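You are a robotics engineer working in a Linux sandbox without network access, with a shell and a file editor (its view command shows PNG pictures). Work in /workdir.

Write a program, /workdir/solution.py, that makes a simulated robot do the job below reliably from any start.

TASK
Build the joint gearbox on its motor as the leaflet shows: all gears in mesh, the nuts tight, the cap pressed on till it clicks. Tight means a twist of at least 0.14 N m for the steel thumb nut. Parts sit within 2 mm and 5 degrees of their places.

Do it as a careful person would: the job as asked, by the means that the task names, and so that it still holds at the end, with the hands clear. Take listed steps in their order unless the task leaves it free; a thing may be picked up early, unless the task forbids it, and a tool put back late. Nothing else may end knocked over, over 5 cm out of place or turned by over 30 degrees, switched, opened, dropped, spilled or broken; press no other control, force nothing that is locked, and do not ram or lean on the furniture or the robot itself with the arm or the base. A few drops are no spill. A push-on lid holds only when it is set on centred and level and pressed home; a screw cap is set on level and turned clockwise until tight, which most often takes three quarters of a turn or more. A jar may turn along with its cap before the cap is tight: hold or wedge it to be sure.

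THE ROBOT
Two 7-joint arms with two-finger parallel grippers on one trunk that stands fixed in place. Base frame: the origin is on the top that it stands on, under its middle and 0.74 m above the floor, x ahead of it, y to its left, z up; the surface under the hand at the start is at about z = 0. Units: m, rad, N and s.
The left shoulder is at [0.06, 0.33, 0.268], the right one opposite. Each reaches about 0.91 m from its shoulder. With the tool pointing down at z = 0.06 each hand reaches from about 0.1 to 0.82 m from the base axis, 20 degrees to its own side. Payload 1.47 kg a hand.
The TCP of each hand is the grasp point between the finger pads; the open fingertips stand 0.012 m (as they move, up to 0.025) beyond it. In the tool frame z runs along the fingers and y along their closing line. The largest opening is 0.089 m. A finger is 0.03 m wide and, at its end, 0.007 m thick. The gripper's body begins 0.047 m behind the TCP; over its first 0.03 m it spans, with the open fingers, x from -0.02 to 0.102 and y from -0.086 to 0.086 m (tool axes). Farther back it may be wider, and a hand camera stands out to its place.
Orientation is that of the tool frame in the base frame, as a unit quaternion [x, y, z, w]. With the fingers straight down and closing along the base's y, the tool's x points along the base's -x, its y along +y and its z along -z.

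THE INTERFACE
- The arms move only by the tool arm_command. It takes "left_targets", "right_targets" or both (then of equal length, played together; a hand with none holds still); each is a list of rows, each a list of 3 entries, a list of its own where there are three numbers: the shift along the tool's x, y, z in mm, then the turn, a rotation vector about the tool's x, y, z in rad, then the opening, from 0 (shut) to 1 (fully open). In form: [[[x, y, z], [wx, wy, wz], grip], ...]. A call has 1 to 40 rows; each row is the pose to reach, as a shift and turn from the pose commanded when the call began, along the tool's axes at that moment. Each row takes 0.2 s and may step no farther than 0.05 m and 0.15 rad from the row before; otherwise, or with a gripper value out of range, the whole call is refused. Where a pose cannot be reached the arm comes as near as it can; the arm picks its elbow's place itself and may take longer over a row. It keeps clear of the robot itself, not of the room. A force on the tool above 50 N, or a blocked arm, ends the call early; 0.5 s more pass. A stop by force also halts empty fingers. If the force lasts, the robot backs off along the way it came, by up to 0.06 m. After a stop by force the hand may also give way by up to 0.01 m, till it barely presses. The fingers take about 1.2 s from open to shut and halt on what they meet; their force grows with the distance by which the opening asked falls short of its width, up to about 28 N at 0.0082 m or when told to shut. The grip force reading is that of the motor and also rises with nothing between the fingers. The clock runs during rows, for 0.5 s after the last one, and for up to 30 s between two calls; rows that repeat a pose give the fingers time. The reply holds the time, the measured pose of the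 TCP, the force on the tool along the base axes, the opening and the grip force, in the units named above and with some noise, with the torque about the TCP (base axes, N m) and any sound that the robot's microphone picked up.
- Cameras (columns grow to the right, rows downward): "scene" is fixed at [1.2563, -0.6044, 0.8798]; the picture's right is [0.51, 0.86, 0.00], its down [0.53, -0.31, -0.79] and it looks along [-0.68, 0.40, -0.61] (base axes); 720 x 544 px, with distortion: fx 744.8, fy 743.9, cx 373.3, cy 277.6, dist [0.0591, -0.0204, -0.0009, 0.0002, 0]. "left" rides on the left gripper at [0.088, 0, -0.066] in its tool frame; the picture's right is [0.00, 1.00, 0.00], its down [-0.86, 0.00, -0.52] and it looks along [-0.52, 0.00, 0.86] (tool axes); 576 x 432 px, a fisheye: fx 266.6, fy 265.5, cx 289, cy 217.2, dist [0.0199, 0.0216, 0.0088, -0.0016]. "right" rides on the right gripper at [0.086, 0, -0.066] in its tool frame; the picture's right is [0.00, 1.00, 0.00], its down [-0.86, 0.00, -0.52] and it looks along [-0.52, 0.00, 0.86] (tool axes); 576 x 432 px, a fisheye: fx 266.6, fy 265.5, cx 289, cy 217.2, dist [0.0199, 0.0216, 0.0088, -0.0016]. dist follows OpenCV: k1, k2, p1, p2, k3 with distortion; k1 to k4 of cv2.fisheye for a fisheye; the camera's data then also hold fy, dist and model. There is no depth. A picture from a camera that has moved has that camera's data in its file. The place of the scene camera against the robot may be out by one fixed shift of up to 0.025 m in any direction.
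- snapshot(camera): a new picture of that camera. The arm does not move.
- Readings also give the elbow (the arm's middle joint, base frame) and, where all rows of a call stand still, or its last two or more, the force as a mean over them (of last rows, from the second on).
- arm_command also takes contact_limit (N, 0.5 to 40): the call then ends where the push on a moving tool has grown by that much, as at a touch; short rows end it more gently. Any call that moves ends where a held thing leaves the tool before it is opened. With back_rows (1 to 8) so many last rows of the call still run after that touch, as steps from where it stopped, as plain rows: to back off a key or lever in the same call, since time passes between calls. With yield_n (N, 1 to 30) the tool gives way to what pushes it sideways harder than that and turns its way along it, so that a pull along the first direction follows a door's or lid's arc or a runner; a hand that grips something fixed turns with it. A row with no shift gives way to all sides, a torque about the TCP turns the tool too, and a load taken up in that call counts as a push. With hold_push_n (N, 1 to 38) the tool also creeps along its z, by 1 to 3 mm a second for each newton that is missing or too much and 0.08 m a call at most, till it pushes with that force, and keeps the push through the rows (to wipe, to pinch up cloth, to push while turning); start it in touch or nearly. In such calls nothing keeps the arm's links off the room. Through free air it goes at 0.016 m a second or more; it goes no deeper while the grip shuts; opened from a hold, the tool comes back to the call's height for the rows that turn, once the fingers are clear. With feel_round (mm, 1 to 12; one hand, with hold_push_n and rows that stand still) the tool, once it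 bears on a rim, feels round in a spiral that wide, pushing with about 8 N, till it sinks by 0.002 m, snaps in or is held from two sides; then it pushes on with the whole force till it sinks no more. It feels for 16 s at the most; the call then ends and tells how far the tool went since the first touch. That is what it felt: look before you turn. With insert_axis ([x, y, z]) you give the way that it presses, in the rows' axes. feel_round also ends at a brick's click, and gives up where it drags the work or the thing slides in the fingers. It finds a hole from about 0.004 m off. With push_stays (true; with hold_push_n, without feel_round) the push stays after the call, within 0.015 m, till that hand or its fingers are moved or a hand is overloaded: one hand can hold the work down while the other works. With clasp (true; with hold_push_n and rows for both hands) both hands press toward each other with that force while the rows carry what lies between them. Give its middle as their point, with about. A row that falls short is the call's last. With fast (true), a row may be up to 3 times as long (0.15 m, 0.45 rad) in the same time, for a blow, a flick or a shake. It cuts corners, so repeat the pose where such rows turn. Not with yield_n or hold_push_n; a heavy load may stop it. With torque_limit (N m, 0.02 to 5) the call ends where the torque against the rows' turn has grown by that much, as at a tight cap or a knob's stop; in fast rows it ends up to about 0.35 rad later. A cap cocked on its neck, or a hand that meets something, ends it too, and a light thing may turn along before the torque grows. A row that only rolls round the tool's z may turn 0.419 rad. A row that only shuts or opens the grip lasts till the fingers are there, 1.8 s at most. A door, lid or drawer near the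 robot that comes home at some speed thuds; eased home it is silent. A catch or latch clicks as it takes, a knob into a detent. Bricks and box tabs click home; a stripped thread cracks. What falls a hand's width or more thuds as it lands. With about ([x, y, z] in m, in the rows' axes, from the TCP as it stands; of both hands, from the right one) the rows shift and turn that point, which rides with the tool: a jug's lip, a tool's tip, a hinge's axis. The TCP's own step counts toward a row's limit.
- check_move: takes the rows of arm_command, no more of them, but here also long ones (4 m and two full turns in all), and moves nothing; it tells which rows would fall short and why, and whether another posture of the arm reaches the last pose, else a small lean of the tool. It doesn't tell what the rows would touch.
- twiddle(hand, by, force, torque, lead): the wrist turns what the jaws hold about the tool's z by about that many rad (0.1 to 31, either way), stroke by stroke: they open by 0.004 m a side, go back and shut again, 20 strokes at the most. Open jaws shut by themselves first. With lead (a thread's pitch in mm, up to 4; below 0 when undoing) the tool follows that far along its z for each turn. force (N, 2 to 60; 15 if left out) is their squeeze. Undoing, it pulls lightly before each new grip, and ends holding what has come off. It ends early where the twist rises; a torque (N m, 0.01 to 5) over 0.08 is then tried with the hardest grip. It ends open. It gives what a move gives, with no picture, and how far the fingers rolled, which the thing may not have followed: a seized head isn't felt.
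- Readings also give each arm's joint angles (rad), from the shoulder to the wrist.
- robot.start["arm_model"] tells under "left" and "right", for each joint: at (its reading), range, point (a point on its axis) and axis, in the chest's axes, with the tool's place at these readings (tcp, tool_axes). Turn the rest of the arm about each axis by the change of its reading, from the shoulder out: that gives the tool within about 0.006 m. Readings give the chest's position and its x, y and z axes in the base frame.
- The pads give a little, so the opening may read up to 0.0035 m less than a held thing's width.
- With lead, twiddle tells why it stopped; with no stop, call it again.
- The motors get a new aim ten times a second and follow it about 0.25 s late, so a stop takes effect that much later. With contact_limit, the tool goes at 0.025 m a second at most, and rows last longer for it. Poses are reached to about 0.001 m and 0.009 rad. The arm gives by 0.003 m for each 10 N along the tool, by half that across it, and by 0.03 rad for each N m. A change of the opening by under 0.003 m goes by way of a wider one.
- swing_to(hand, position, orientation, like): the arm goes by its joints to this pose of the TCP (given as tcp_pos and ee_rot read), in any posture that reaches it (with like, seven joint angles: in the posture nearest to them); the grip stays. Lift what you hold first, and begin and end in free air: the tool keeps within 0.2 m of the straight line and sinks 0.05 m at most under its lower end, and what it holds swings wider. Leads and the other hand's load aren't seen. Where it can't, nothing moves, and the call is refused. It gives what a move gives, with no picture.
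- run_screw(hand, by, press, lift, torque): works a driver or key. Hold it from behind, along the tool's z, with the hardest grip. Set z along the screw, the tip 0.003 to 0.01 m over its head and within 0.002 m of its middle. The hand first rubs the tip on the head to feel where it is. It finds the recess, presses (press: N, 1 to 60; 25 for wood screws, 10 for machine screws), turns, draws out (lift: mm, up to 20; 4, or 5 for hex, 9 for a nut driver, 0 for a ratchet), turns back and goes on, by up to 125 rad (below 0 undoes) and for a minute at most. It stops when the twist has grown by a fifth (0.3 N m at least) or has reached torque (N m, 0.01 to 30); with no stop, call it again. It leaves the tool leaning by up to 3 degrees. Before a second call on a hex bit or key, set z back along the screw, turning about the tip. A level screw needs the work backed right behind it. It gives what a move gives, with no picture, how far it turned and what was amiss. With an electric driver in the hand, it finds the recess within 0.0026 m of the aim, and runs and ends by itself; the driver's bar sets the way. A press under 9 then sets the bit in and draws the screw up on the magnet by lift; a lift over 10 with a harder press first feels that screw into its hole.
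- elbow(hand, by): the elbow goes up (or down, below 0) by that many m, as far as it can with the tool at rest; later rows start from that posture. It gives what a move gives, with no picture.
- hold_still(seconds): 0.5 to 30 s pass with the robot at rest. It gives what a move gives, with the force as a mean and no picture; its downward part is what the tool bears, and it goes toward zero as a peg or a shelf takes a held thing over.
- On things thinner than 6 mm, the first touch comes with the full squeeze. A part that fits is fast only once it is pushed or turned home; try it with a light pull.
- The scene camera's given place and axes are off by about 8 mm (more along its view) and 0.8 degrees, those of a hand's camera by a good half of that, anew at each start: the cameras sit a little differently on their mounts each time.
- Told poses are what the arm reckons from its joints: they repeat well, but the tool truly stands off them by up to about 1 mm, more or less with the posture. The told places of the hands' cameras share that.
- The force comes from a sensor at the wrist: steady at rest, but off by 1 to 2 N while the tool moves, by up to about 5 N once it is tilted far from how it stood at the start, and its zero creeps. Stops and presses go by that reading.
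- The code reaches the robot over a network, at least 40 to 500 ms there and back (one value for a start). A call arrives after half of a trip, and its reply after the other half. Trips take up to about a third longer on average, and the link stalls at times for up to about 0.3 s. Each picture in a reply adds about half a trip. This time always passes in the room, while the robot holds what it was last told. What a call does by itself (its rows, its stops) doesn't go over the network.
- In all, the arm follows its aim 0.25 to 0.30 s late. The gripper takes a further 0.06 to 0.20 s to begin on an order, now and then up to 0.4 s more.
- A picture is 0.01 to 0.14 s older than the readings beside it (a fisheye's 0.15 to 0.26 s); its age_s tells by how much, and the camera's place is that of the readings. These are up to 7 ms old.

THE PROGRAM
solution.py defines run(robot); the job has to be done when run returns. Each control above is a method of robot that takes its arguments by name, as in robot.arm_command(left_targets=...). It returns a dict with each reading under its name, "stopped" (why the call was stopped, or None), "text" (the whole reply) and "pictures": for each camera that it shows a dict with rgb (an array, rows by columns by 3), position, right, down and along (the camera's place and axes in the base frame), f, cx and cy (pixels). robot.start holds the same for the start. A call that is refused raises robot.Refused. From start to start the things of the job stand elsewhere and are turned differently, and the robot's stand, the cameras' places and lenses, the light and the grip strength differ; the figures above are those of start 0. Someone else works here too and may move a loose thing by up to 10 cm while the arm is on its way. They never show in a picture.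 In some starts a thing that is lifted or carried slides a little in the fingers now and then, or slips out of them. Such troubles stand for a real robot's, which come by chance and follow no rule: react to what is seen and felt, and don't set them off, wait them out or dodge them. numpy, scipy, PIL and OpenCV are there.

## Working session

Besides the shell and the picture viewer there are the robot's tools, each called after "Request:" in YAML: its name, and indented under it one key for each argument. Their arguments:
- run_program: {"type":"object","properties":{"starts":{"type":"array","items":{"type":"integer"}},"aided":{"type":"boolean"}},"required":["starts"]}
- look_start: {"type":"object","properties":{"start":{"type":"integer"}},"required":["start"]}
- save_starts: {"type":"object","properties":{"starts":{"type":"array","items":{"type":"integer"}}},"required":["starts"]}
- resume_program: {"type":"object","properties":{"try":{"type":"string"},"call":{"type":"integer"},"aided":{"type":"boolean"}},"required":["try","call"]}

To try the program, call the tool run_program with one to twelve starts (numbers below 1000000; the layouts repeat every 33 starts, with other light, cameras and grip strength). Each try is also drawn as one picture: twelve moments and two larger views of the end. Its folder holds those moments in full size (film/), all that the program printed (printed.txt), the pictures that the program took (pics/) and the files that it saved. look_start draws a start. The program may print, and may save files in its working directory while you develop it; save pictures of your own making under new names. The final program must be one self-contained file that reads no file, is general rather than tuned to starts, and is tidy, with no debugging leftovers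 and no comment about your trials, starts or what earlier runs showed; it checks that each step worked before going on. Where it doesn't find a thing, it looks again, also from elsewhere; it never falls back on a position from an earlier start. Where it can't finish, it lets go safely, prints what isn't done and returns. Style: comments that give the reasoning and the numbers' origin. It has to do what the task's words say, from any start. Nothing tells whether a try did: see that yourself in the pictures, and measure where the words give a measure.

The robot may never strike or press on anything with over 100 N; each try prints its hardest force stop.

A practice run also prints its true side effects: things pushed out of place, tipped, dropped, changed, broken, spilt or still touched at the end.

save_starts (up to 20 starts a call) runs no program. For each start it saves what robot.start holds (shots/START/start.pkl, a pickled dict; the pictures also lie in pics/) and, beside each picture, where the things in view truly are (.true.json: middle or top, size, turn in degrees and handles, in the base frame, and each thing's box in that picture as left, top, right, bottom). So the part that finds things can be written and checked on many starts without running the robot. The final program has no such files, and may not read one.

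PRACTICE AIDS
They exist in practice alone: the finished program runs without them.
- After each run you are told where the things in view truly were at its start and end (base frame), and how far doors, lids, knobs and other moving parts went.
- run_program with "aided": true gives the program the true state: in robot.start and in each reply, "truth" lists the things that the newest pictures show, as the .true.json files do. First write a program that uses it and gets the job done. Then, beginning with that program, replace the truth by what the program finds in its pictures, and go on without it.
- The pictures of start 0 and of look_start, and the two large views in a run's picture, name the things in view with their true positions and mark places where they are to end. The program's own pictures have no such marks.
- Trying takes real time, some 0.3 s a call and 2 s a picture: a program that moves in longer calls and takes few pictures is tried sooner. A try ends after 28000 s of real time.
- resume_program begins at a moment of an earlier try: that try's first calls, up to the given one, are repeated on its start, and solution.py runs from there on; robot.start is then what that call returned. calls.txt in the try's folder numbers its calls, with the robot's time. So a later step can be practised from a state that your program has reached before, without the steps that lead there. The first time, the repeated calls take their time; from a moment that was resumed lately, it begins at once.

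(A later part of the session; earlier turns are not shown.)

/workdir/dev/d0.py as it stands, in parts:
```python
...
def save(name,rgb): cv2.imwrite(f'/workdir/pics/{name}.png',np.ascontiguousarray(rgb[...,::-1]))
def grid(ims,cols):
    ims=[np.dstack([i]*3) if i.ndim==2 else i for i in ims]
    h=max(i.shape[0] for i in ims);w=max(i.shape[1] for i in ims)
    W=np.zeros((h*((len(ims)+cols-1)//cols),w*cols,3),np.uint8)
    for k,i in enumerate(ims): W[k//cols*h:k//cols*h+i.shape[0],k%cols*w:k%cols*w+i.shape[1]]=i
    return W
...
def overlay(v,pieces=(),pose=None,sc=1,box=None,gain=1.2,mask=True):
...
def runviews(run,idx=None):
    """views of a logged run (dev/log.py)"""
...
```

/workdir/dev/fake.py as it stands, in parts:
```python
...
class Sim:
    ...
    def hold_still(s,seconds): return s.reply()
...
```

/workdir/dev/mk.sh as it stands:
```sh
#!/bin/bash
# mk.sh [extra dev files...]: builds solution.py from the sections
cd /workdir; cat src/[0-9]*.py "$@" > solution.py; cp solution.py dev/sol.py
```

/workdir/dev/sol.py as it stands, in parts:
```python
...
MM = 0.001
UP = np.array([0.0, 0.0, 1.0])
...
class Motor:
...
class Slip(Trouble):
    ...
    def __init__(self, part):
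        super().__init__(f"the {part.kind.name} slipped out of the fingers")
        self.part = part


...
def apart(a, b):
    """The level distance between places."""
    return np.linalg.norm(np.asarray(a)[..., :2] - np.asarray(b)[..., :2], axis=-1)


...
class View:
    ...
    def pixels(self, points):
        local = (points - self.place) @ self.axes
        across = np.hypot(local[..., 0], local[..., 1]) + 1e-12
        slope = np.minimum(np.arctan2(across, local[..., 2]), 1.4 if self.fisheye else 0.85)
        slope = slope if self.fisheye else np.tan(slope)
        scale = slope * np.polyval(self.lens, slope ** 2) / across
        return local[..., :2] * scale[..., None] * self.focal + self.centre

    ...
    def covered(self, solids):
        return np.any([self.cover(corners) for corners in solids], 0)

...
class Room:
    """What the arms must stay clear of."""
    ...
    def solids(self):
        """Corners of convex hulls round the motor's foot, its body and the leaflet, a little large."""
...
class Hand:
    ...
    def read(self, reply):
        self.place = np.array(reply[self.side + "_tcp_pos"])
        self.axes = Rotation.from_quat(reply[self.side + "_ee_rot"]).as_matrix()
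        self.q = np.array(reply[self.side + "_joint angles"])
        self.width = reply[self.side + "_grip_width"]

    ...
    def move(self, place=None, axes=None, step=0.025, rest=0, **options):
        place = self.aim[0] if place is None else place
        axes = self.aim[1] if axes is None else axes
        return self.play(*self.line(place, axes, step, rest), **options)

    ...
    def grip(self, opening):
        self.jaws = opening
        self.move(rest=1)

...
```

```bash
cd /workdir; for s in 10 12 14 21; do echo == $s; grep -E "INJECT|TRUTH|examined|stray|put down|TROUBLE|style [1-9]|TILTED|no grasp|gone|END|TAKE" runs/026_start$s/notes.txt | sed 's/planet gear/P/; s/slipped out of the fingers/slip/' | cut -c1-170 | head -62; done
```

```text
== 10
t95 style 1 right 25.60
t124 put down ring gear [669.  182.5   9.8] lean -0.36 slope 0.25 low 0.98 high 3.10
t237 INJECT motor P [401.   -2.5 121.9]
t237    TRUTH  [([380.0, 51.0, 12.0], 180), ([548.0, 303.0, 12.0], 0), ([510.0, -134.0, 12.0], 0)] motor [369.9 -29.7   0. ]
t237 TROUBLE the P slip
t242    TILTED 28 P [0.38, 0.051, 0.012] 180
t283 stray P [380.1  48.3  11.4] slope 158.48 az -35.17 low -2.73 0.32
t288 style 8 left 54.60
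t311 put down P [489.6 180.1  17.4] lean -1.03 slope 127.43 low 0.93 high 2.93
t324    TILTED 34 P [0.485, 0.187, 0.015] 133
t342 examined 4 P [485.6 186.7  14.4] slope 132.15 az -82.74 low -0.98 0.56
t346 style 7 left 54.60
t372 put down P [609.7 180.8  23.7] lean -1.03 slope 110.51 low 4.51 high 6.56
t397 examined 4 P [632.  168.7  13.5] slope 158.25 az -8.28 low -0.60 0.43
t402 style 3 left 54.60
t430 put down P [549.  150.4  22.9] lean -1.03 slope 82.23 low 1.19 high 3.22
t459 examined 4 P [529.5 129.7  11.6] slope 186.29 az 40.84 low -0.87 0.73
t494 put down P [429.1 210.7  21.4] lean 0.63 slope 90.20 low 1.05 high 3.05
t520 examined 4 P [396.8 208.7  11.5] slope 185.42 az -44.66 low -0.87 0.66
t557 put down P [398.2 270.3  19.8] lean 0.63 slope 82.27 low -1.83 high 0.16
t583 examined 4 P [373.5 247.5  11.3] slope 175.83 az 30.38 low -0.86 0.57
t618 put down P [339.1 240.   21.9] lean 0.63 slope 82.75 low 0.28 high 2.27
t665 examined 4 P [548.5 302.3  11.3] slope 1.83 az 19.29 low -0.85 0.71
t747 examined 4 P [316.1 217.5  11.9] slope 177.50 az 159.23 low 0.04 0.56
t781 put down P [219.4 209.9  21.6] lean 0.63 slope 86.94 low 0.68 high 2.65
t808 examined 4 P [193.2 203.7  11.6] slope 183.12 az -47.33 low -0.42 0.74
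t844 put down P [279.2 239.6  23.2] lean 0.63 slope 86.32 low 2.23 high 4.22
t868 examined 4 P [301.8 259.8  11.2] slope 177.18 az -151.51 low -0.70 0.65
t903 put down P [219.  270.2  22.1] lean 0.63 slope 86.27 low 1.10 high 3.10
t948 examined 2 P [191.7 268.5  11.7] slope 171.99 az -88.49 low -1.00 0.57
t978 TROUBLE the P slip
t1031 stray P 0.00
t1055 examined 4 P [ 509.6 -134.    12.3] slope 2.26 az 39.74 low -0.02 0.42
t1078 TROUBLE the P slip
t1123 stray P [ 473.7 -108.1   10.7] slope 1.40 az -4.11 low -1.33 0.48
t1152 put down P [489.5 240.4  10.5] lean 0.00 slope 0.40 low -1.11 high 0.94
t1178 examined 4 P [490.2 240.5  11.8] slope 0.09 az 165.58 low 0.24 0.71
t1277 examined 4 P [168.3 133.4  14.3] slope 134.10 az 94.90 low -0.59 0.44
t1283 style 4 right 54.60
t1308 put down P [189.9 119.9  22.9] lean -1.03 slope 75.15 low 0.30 high 2.30
t1345 examined 4 P [192.7 102.   11.5] slope 0.75 az 81.80 low -0.30 0.64
t1375 INJECT motor P [299.7  20.6 122.3]
t1375    TRUTH  [([249.0, -33.0, 12.0], 0), ([399.0, -13.0, 64.0], 0)] motor [369.9 -29.7   0. ]
t1375 TROUBLE the P slip
t1415 stray P [249.  -34.7  12. ] slope 1.90 az 61.54 low -0.21 0.49
t1445 put down P [549.6 211.   12.4] lean -0.00 slope 0.09 low 0.86 high 2.83
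t1472 examined 4 P [549.5 212.3  11.3] slope 1.21 az -61.12 low -0.64 0.71
t1623 INJECT motor carrier plate [314.5 -46.4 121.8]
t1623    TRUTH  [([254.0, -70.0, 3.0], 180)] motor [369.9 -29.7   0. ]
t1623 TROUBLE the carrier plate slip
t1631    TILTED 157 carrier plate [0.254, -0.07, 0.003] 180
t1668 stray carrier plate [249.2 -65.4   1.8] slope 0.96 az -153.78 low -1.97 0.45
t1706 put down carrier plate [548.9 270.8   2.3] lean 0.00 slope 0.07 low -0.72 high 1.30
t1733 examined 4 carrier plate [548.6 270.7   2.1] slope 0.04 az 103.22 low -0.94 0.50
t1757 TROUBLE the carrier plate slip
t1801 stray carrier plate [478.6  78.5   8.6] slope 15.99 az -143.54 low -6.94 0.09
t1828 examined 4 carrier plate [449.4  92.    2.7] slope 0.53 az -135.97 low -0.69 0.43
t1884 END built 6 real 1829 s pics 185
== 12
t184 INJECT motor P [459.   57.7 121.9]
t184    TRUTH  [([166.0, -191.0, 12.0], 0), ([545.0, -109.0, 12.0], 0), ([416.0, 207.0, 15.0], 133)] motor [530.4  30.5   0. ]
t184 TROUBLE the P slip
t190    TILTED 25 P [0.416, 0.207, 0.015] 133
t224 stray P 0.00
t247 examined 4 P [ 165.8 -190.6   11.6] slope 0.23 az -57.04 low 0.04 0.59
t255 style 1 left 32.60
t280 put down P [319.6 -57.3  11.6] lean -0.35 slope 0.22 low 0.02 high 2.06
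t304 examined 4 P [319.6 -57.2  11.4] slope 0.78 az -121.14 low -0.40 0.76
t380 examined 4 P [ 544.9 -108.3   11.5] slope 1.63 az 173.64 low -0.62 0.57
t408 TROUBLE the P slip
t446 stray P [546.3 -83.8   6.9] slope 134.78 az 74.73 low -7.88 0.21
t453 style 4 left 54.60
t476 put down P [319.9   2.8  20.8] lean 0.63 slope 98.52 low 0.69 high 2.69
t501 examined 4 P [322.4   8.   11.2] slope 1.37 az 112.05 low -0.74 0.72
t670 END built 3 real 727 s pics 87
== 14
t116 INJECT motor ring gear [377.3 131.3 122.3]
t116    TRUTH  [([380.0, 121.0, 63.0], 2)] motor [380.1 119.9   0. ]
t116 TROUBLE the ring gear slip
t152 stray ring gear [379.6 121.1  62.1] slope 1.52 az -125.81 low 52.01 0.62
t178 put down ring gear [ 471.6 -149.7    9. ] lean 0.01 slope 0.19 low 0.25 high 2.09
t203 examined 4 ring gear [ 471.6 -149.3    8.1] slope 0.52 az 56.70 low -0.96 0.40
t292 INJECT motor P [300.4 137.3 121.7]
t292    TRUTH  [([437.0, 307.0, 12.0], 0), ([296.0, 491.0, 12.0], 0), ([193.0, 138.0, 12.0], 0)] motor [380.1 119.9   0. ]
t292 TROUBLE the P slip
t329 stray P 0.00
t355 examined 4 P [437.1 306.6  11.5] slope 0.55 az 33.48 low -0.17 0.80
t435 examined 4 P [295.5 490.6  11.6] slope 1.06 az -35.54 low -0.30 0.77
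t516 examined 4 P [193.2 137.5  11.9] slope 0.56 az -142.62 low 0.24 0.73
t544 INJECT motor P [358.9 148.  122.1]
t544    TRUTH  [([414.0, 120.0, 64.0], 0), ([363.0, 90.0, 64.0], 0), ([354.0, 116.0, 74.0], 44)] motor [380.1 119.9   0. ]
t544 TROUBLE the P slip
t549    TILTED 70 P [0.354, 0.116, 0.074] 44
t583 stray P [353.  115.8  60.9] slope 129.05 az 128.75 low 44.79 0.59
t583 no grasp P [358.5 108.8  68.1] True
t583 no grasp P [358.5 108.8  68.1] True
t583 no grasp P [358.5 108.8  68.1] True
t583 no grasp P [358.5 108.8  68.1] True
t583 no grasp P [358.5 108.8  68.1] True
t583 no grasp P [358.5 108.8  68.1] True
t583 no grasp P [358.5 108.8  68.1] True
t695 END built 3 real 758 s pics 95
== 21
t88 TROUBLE the ring gear slip
t123 stray ring gear 0.00
t142 examined 4 ring gear [639.7 191.8   7.9] slope 0.40 az -152.15 low -0.99 0.45
t220 style 1 left 32.60
t246 put down P [489.8 211.3  11.5] lean -0.35 slope 0.09 low -0.03 high 2.00
t273 INJECT motor P [388.7 -14.6 122.1]
t273    TRUTH  [([570.0, -17.0, 12.0], 0), ([368.0, 2.0, 64.0], 180), ([394.0, -170.0, 12.0], 0)] motor [370. -29.   0.]
t273 TROUBLE the P slip
t279    TILTED 40 P [0.368, 0.002, 0.064] 180
t310 stray P [367.6   0.9  62.7] slope 172.92 az -88.24 low 50.12 0.88
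t315 style 1 left 54.60
t320 TROUBLE the left hand stopped 2 mm short
t342 stray P [367.5   0.9  62.7] slope 176.62 az -73.18 low 50.66 0.91
t342 no grasp P [367.3   1.5  74.2] True
t342 no grasp P [367.3   1.5  74.2] True
t342 no grasp P [367.3   1.5  74.2] True
t342 no grasp P [367.3   1.5  74.2] True
t366 examined 4 P [ 393.7 -169.7   11.8] slope 0.94 az 57.40 low -0.03 0.62
t384 TROUBLE the P slip
t424 stray P [367.2  -0.   62.9] slope 169.79 az -91.12 low 49.97 0.83
t444 examined 4 P [ 393.3 -169.5   12. ] slope 0.16 az 23.02 low 0.49 0.61
t516 examined 4 P [569.9 -16.3  11.4] slope 1.15 az -52.14 low -0.48 0.74
t543 INJECT motor P [409.  -14.  123.1]
t543    TRUTH  [([527.0, -31.0, 14.0], 133), ([368.0, 2.0, 64.0], 180), ([370.0, -64.0, 64.0], 0)] motor [370. -29.   0.]
t543 TROUBLE the P slip
t547    TILTED 77 P [0.527, -0.031, 0.014] 133
t582 stray P 0.00
t607 examined 4 P [526.6 -31.   14.9] slope 130.13 az -171.71 low -0.94 0.60
t613 style 5 left 54.60
t632 TROUBLE the P slip
t673 stray P 0.00
t698 examined 4 P [604.5  30.2  11.5] slope 0.53 az -23.24 low -0.17 0.75
t731    TILTED 101 P [0.364, 0.007, 0.067] 132
t838 END built 3 real 925 s pics 122
```

```bash
cd /workdir; awk '$0 ~ /t=? ?(28[0-9]|29[0-9]|30[0-9]|31[0-9]|32[0-9])\./' runs/026_start0/calls.txt | cut -c1-200 | head -40; head -5 runs/026_start0/calls.txt | cut -c1-200
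```

```text
1 1.2 s hold_still
2 1.4 s snapshot
3 2.7 s hold_still
4 2.9 s snapshot
5 3.3 s snapshot
```

```bash
cd /workdir; awk '$2>284 && $2<324' runs/026_start0/calls.txt | tr '\n' ';'; echo; awk -F'[t ]' '$2>278 && $2<325' runs/026_start0/notes.txt
```

```text
163 286.1 s swing_to;164 289.5 s swing_to;165 291.2 s arm_command;166 292.4 s hold_still;167 292.6 s snapshot;168 293.2 s check_move;169 294.6 s arm_command;170 295.6 s arm_command;171 299.6 s arm_command;172 301.3 s arm_command;173 303.0 s arm_command;174 305.8 s arm_command;175 308.7 s arm_command;176 310.0 s swing_to;177 311.1 s arm_command;178 314.6 s arm_command;179 315.9 s arm_command;180 318.0 s arm_command;181 320.2 s swing_to;182 321.4 s hold_still;183 321.6 s snapshot;
t280 examined 4 planet gear [ 451.8 -205.7   11.1] slope 179.49 az 100.92 low -0.43 0.83
t290 style 0 left 54.60
t292 measured left planet gear [ 453.5 -204.6   11.1] 0.00 179.49 0.81
t301 grip planet gear 41.30 [ 0.2 -0.1  0.2]
t306 glide 10 [ 0.1  0.  -0.1 -0.   0.1  0.  -0. ] 0.16
t309 glide 10 [ 0.3  0.  -0.4 -0.   0.1  0.  -0.1] 0.45
t315 put down planet gear [220.8 -29.8  22.4] lean 0.63 slope 84.24 low 1.08 high 3.06
```

```bash
cd /workdir; cat > dev/x3.py <<'EOF'

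def note(*a): pass
def run(robot):
    np.set_printoptions(precision=1, suppress=True, linewidth=200)
    room = Room(); d = dict(robot.start)
    H = []
    class H0(Hand):
        def __init__(s, side):
            s.robot, s.side, s.held, s.sounds = robot, side, None, ""; s.read(robot.start); s.aim = (s.place, s.axes); s.jaws = 0.0
    h = H0("left")
    def T(tag):
        o = robot.snapshot(camera="left")
        print(tag, h.place / MM, "w %.1f" % (h.width / MM), [(t["centre"], t["tilt"]) for t in o["truth"] if "planet" in t["name"] and apart(t["centre"], h.place) < .1])
    T("before lower")
    h.move(h.place - UP * 0.04, step=0.002, contact_limit=4); T("down")
    w = h.width
    h.grip(w + 0.012); T("open")
    robot.hold_still(seconds=1); T("wait")
    for i in range(4):
        h.move(h.aim[0] + UP * 0.012, step=0.012); T("rise")
EOF
dev/mk.sh dev/x3.py
```

```text
(no output)
```

Request:
resume_program:
  try: "026_start0"
  call: 177
  aided: true

```text
start 0: the program ran to its end; ended at 324 s after 15 calls; force stops 0; side effects: none; picture: runs/027_start0/film.png
truly, at the start (base frame, m): ring gear middle [0.192, 0.06, 0.009], turned 19.0 degrees; planet gear middle [0.207, -0.22, 0.012], turned -96.0 degrees; planet gear middle [0.275, -0.174, 0.012], turned 0.0 degrees; planet gear middle [0.5, -0.108, 0.012], turned -27.0 degrees; sun gear middle [0.376, -0.124, 0.012], turned -125.0 degrees; carrier plate middle [0.594, 0.153, 0.017], turned 5.0 degrees; steel thumb nut middle [0.739, -0.086, 0.007], turned 159.0 degrees; steel thumb nut middle [0.682, -0.043, 0.007], turned -137.0 degrees; steel thumb nut middle [0.612, -0.093, 0.007], turned 81.0 degrees; shaft cap middle [0.574, -0.02, 0.011], turned -105.0 degrees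; joint motor middle [0.43, 0.03, 0.047], turned 0.0 degrees; gearbox leaflet middle [0.432, 0.339, 0.133], turned -5.0 degrees; round wooden block middle [0.595, 0.146, 0.007], turned -97.0 degrees
truly, at the end (base frame, m): ring gear middle [0.43, 0.03, 0.061], turned -163.0 degrees; planet gear middle [0.207, -0.22, 0.012], turned -96.0 degrees; planet gear middle [0.275, -0.174, 0.012], turned 0.0 degrees; planet gear middle [0.196, -0.007, 0.012], turned -2.0 degrees; sun gear middle [0.376, -0.124, 0.012], turned -125.0 degrees; carrier plate middle [0.594, 0.153, 0.017], turned 5.0 degrees; steel thumb nut middle [0.739, -0.086, 0.007], turned 159.0 degrees; steel thumb nut middle [0.682, -0.043, 0.007], turned -137.0 degrees; steel thumb nut middle [0.612, -0.093, 0.007], turned 81.0 degrees; shaft cap middle [0.574, -0.02, 0.011], turned -105.0 degrees; joint motor middle [0.43, 0.03, 0.047], turned 0.0 degrees; round wooden block middle [0.595, 0.146, 0.007], turned -97.0 degrees; gearbox leaflet middle [0.432, 0.339, 0.133], turned -5.0 degrees
before lower [231.9 -41.7  58. ] w 41.3 [([0.22, -0.029, 0.043], 85)]
down [231.9 -41.6  36.6] w 41.3 [([0.22, -0.029, 0.021], 85)]
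open [231.9 -41.6  36.5] w 54.0 [([0.196, -0.007, 0.012], 180)]
wait [231.9 -41.6  36.5] w 54.0 [([0.196, -0.007, 0.012], 180)]
rise [232.4 -40.8  48.5] w 54.0 [([0.196, -0.007, 0.012], 180)]
rise [232.7 -41.6  60.9] w 54.0 [([0.196, -0.007, 0.012], 180)]
rise [232.2 -41.5  72.7] w 54.0 [([0.196, -0.007, 0.012], 180)]
rise [231.9 -40.8  84.6] w 54.0 [([0.196, -0.007, 0.012], 180)]
```

```bash
cd /workdir/dev; ls ../runs | cut -c1-3 | uniq -c | tr '\n' ' '; echo; python q8.py 018 019 020 021 022 023 2>&1 | sed 's/slipped out of the fingers//' | cut -c1-170
```

```text
      1 004       1 005       1 006       1 007       1 008       1 009       1 010       1 011       1 012       1 013       1 014       1 015       1 016       1 017       1 018       3 019       1 020      12 021      12 022      12 023       4 024       4 025       8 026       1 027 
019_start3/ t627 dt 11.2  the carrier plate slipped out of the  from [0.324, -0.081] to ([0.343, -0.082, 0.014], 17) motor [0.28, 0.12]
021_start1/ t275 dt 2.7  the planet gear slipped out of the fi from [0.268, -0.016] to ([0.272, -0.016, 0.012], 0) motor [0.396, -0.141]
021_start13 t306 dt 4.3  the planet gear slipped out of the fi from [0.231, 0.092] to ([0.282, 0.092, 0.012], 0) motor [0.53, 0.03]
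021_start13 t435 dt 2.4  the carrier plate slipped out of the  from [0.772, 0.043] to ([0.761, 0.036, 0.017], 0) motor [0.53, 0.03]
021_start27 t92 dt 2.0  the ring gear slipped out of the fing from [0.217, 0.085] to ([0.229, 0.083, 0.009], 0) motor [0.43, 0.03]
021_start27 t112 dt 2.5  the ring gear slipped out of the fing from [0.217, 0.084] to ([0.229, 0.083, 0.009], 0) motor [0.43, 0.03]
021_start3/ t461 dt 6.0  the planet gear slipped out of the fi from [0.191, -0.09] to ([0.233, -0.003, 0.012], 0) motor [0.28, 0.12]
021_start3/ t487 dt 2.6  the planet gear slipped out of the fi from [0.233, -0.003] to None motor [0.28, 0.12]
021_start4/ t95 dt 3.0  the ring gear slipped out of the fing from [0.258, 0.108] to ([0.325, 0.073, 0.009], 0) motor [0.53, 0.03]
021_start4/ t189 dt 5.4  the planet gear slipped out of the fi from [0.134, 0.061] to ([0.307, 0.124, 0.012], 0) motor [0.53, 0.03]
021_start5/ t148 dt 5.3  the planet gear slipped out of the fi from [0.469, 0.519] to ([0.49, 0.449, 0.012], 0) motor [0.38, 0.22]
022_start2/ t373 dt 10.6  the carrier plate slipped out of the  from [0.476, -0.276] to ([0.571, -0.005, 0.072], 0) motor [0.53, 0.03]
022_start24 t345 dt 2.8  the carrier plate slipped out of the  from [0.765, 0.058] to ([0.762, 0.052, 0.017], 0) motor [0.53, 0.03]
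022_start24 t428 dt 7.3  the carrier plate slipped out of the  from [0.353, -0.005] to ([0.458, 0.063, 0.014], 13) motor [0.53, 0.03]
022_start27 t98 dt 4.8  the ring gear slipped out of the fing from [0.217, 0.085] to ([0.227, 0.064, 0.009], 0) motor [0.43, 0.03]
022_start29 t179 dt 2.9  the planet gear slipped out of the fi from [0.339, 0.131] to ([0.335, 0.135, 0.012], 0) motor [0.53, 0.03]
022_start29 t368 dt 6.1  the sun gear slipped out of the finge from [0.309, -0.262] to ([0.558, -0.178, 0.014], 122) motor [0.53, 0.03]
022_start3/ t328 dt 6.6  the planet gear slipped out of the fi from [0.191, -0.09] to ([0.23, -0.033, 0.012], 0) motor [0.28, 0.12]
022_start4/ t384 dt 7.0  the carrier plate slipped out of the  from [0.349, -0.009] to ([0.492, -0.07, 0.009], 170) motor [0.53, 0.03]
022_start5/ t176 dt 5.6  the planet gear slipped out of the fi from [0.469, 0.52] to ([0.456, 0.381, 0.012], 180) motor [0.38, 0.22]
023_start10 t1126 dt 5.1  the shaft cap slipped out of the fing from [0.137, -0.027] to ([0.195, -0.045, 0.011], 0) motor [0.37, -0.03]
023_start12 t371 dt 3.9  the carrier plate slipped out of the  from [0.751, 0.13] to ([0.706, 0.122, 0.003], 0) motor [0.53, 0.03]
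023_start2/ t418 dt 12.7  the carrier plate slipped out of the  from [0.476, -0.276] to ([0.715, 0.04, 0.003], 0) motor [0.53, 0.03]
023_start2/ t463 dt 3.2  the carrier plate slipped out of the  from [0.716, 0.039] to ([0.711, 0.037, 0.003], 0) motor [0.53, 0.03]
023_start2/ t507 dt 3.4  the carrier plate slipped out of the  from [0.711, 0.036] to ([0.713, 0.044, 0.003], 0) motor [0.53, 0.03]
023_start2/ t596 dt 4.9  the thumb nut slipped out of the fing from [0.648, 0.122] to ([0.636, 0.124, 0.01], 90) motor [0.53, 0.03]
023_start24 t437 dt 2.6  the thumb nut slipped out of the fing from [0.685, 0.025] to ([0.72, 0.033, 0.007], 180) motor [0.53, 0.03]
023_start5/ t88 dt 3.7  the ring gear slipped out of the fing from [0.363, 0.43] to ([0.356, 0.419, 0.009], 0) motor [0.38, 0.22]
```

```bash
cd /workdir; dev/mk.sh; cd dev; cat > g2.py <<'EOF'
from d0 import *
run='026_start12'; D=pickle.load(open(f'/workdir/runs/{run}/log.pkl','rb'))
I=[i for i,e in enumerate(D['log']) if 'search' in e['who'] or 'recover' in e['who']]
room,H,V=runviews(run,I); T=D['troubles'][-1]
room.motor=Motor(**T['motor']); room.leaflet=T['leaflet']; room.wall=T['wall']; c=np.array([.416,.207,.015]); ims=[]
print(room.leaflet, (c-room.leaflet[0])@room.leaflet[1])
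for v in V:
    p=v.pixels(c); steep=apart(c,v.place)/v.place[2]
    if 20<p[0]<556 and 20<p[1]<412 and steep<1.6 and v.known[int(p[1]),int(p[0])]:
        print(v.i,v.place,steep)
        v.known&=~v.covered(room.solids()); p=np.clip(p.astype(int),50,[526,382]); ims.append(overlay(v,sc=3,box=(p[0]-50,p[1]-50,p[0]+50,p[1]+50)))
save('lost',grid(ims,5))
EOF
python g2.py
```

```text
(array([0.595, 0.242, 0.   ]), array([-0.101,  0.995,  0.   ])) -0.016369824058058594
25 [0.242 0.094 0.318] 0.650309297393672
26 [ 0.349 -0.012  0.318] 0.7203415803870736
54 [ 0.622 -0.01   0.319] 0.9380705454996353
69 [ 0.487 -0.034  0.309] 0.8119502980184093
70 [0.607 0.027 0.309] 0.8488353541697504
74 [0.53  0.173 0.309] 0.3852137313791531
75 [0.439 0.123 0.318] 0.27403130133356257
76 [0.4   0.031 0.319] 0.5540299760723889
81 [0.532 0.407 0.31 ] 0.7448666016876138
82 [0.254 0.307 0.319] 0.5950927546933945
83 [0.14  0.031 0.318] 1.0282668576637717
```

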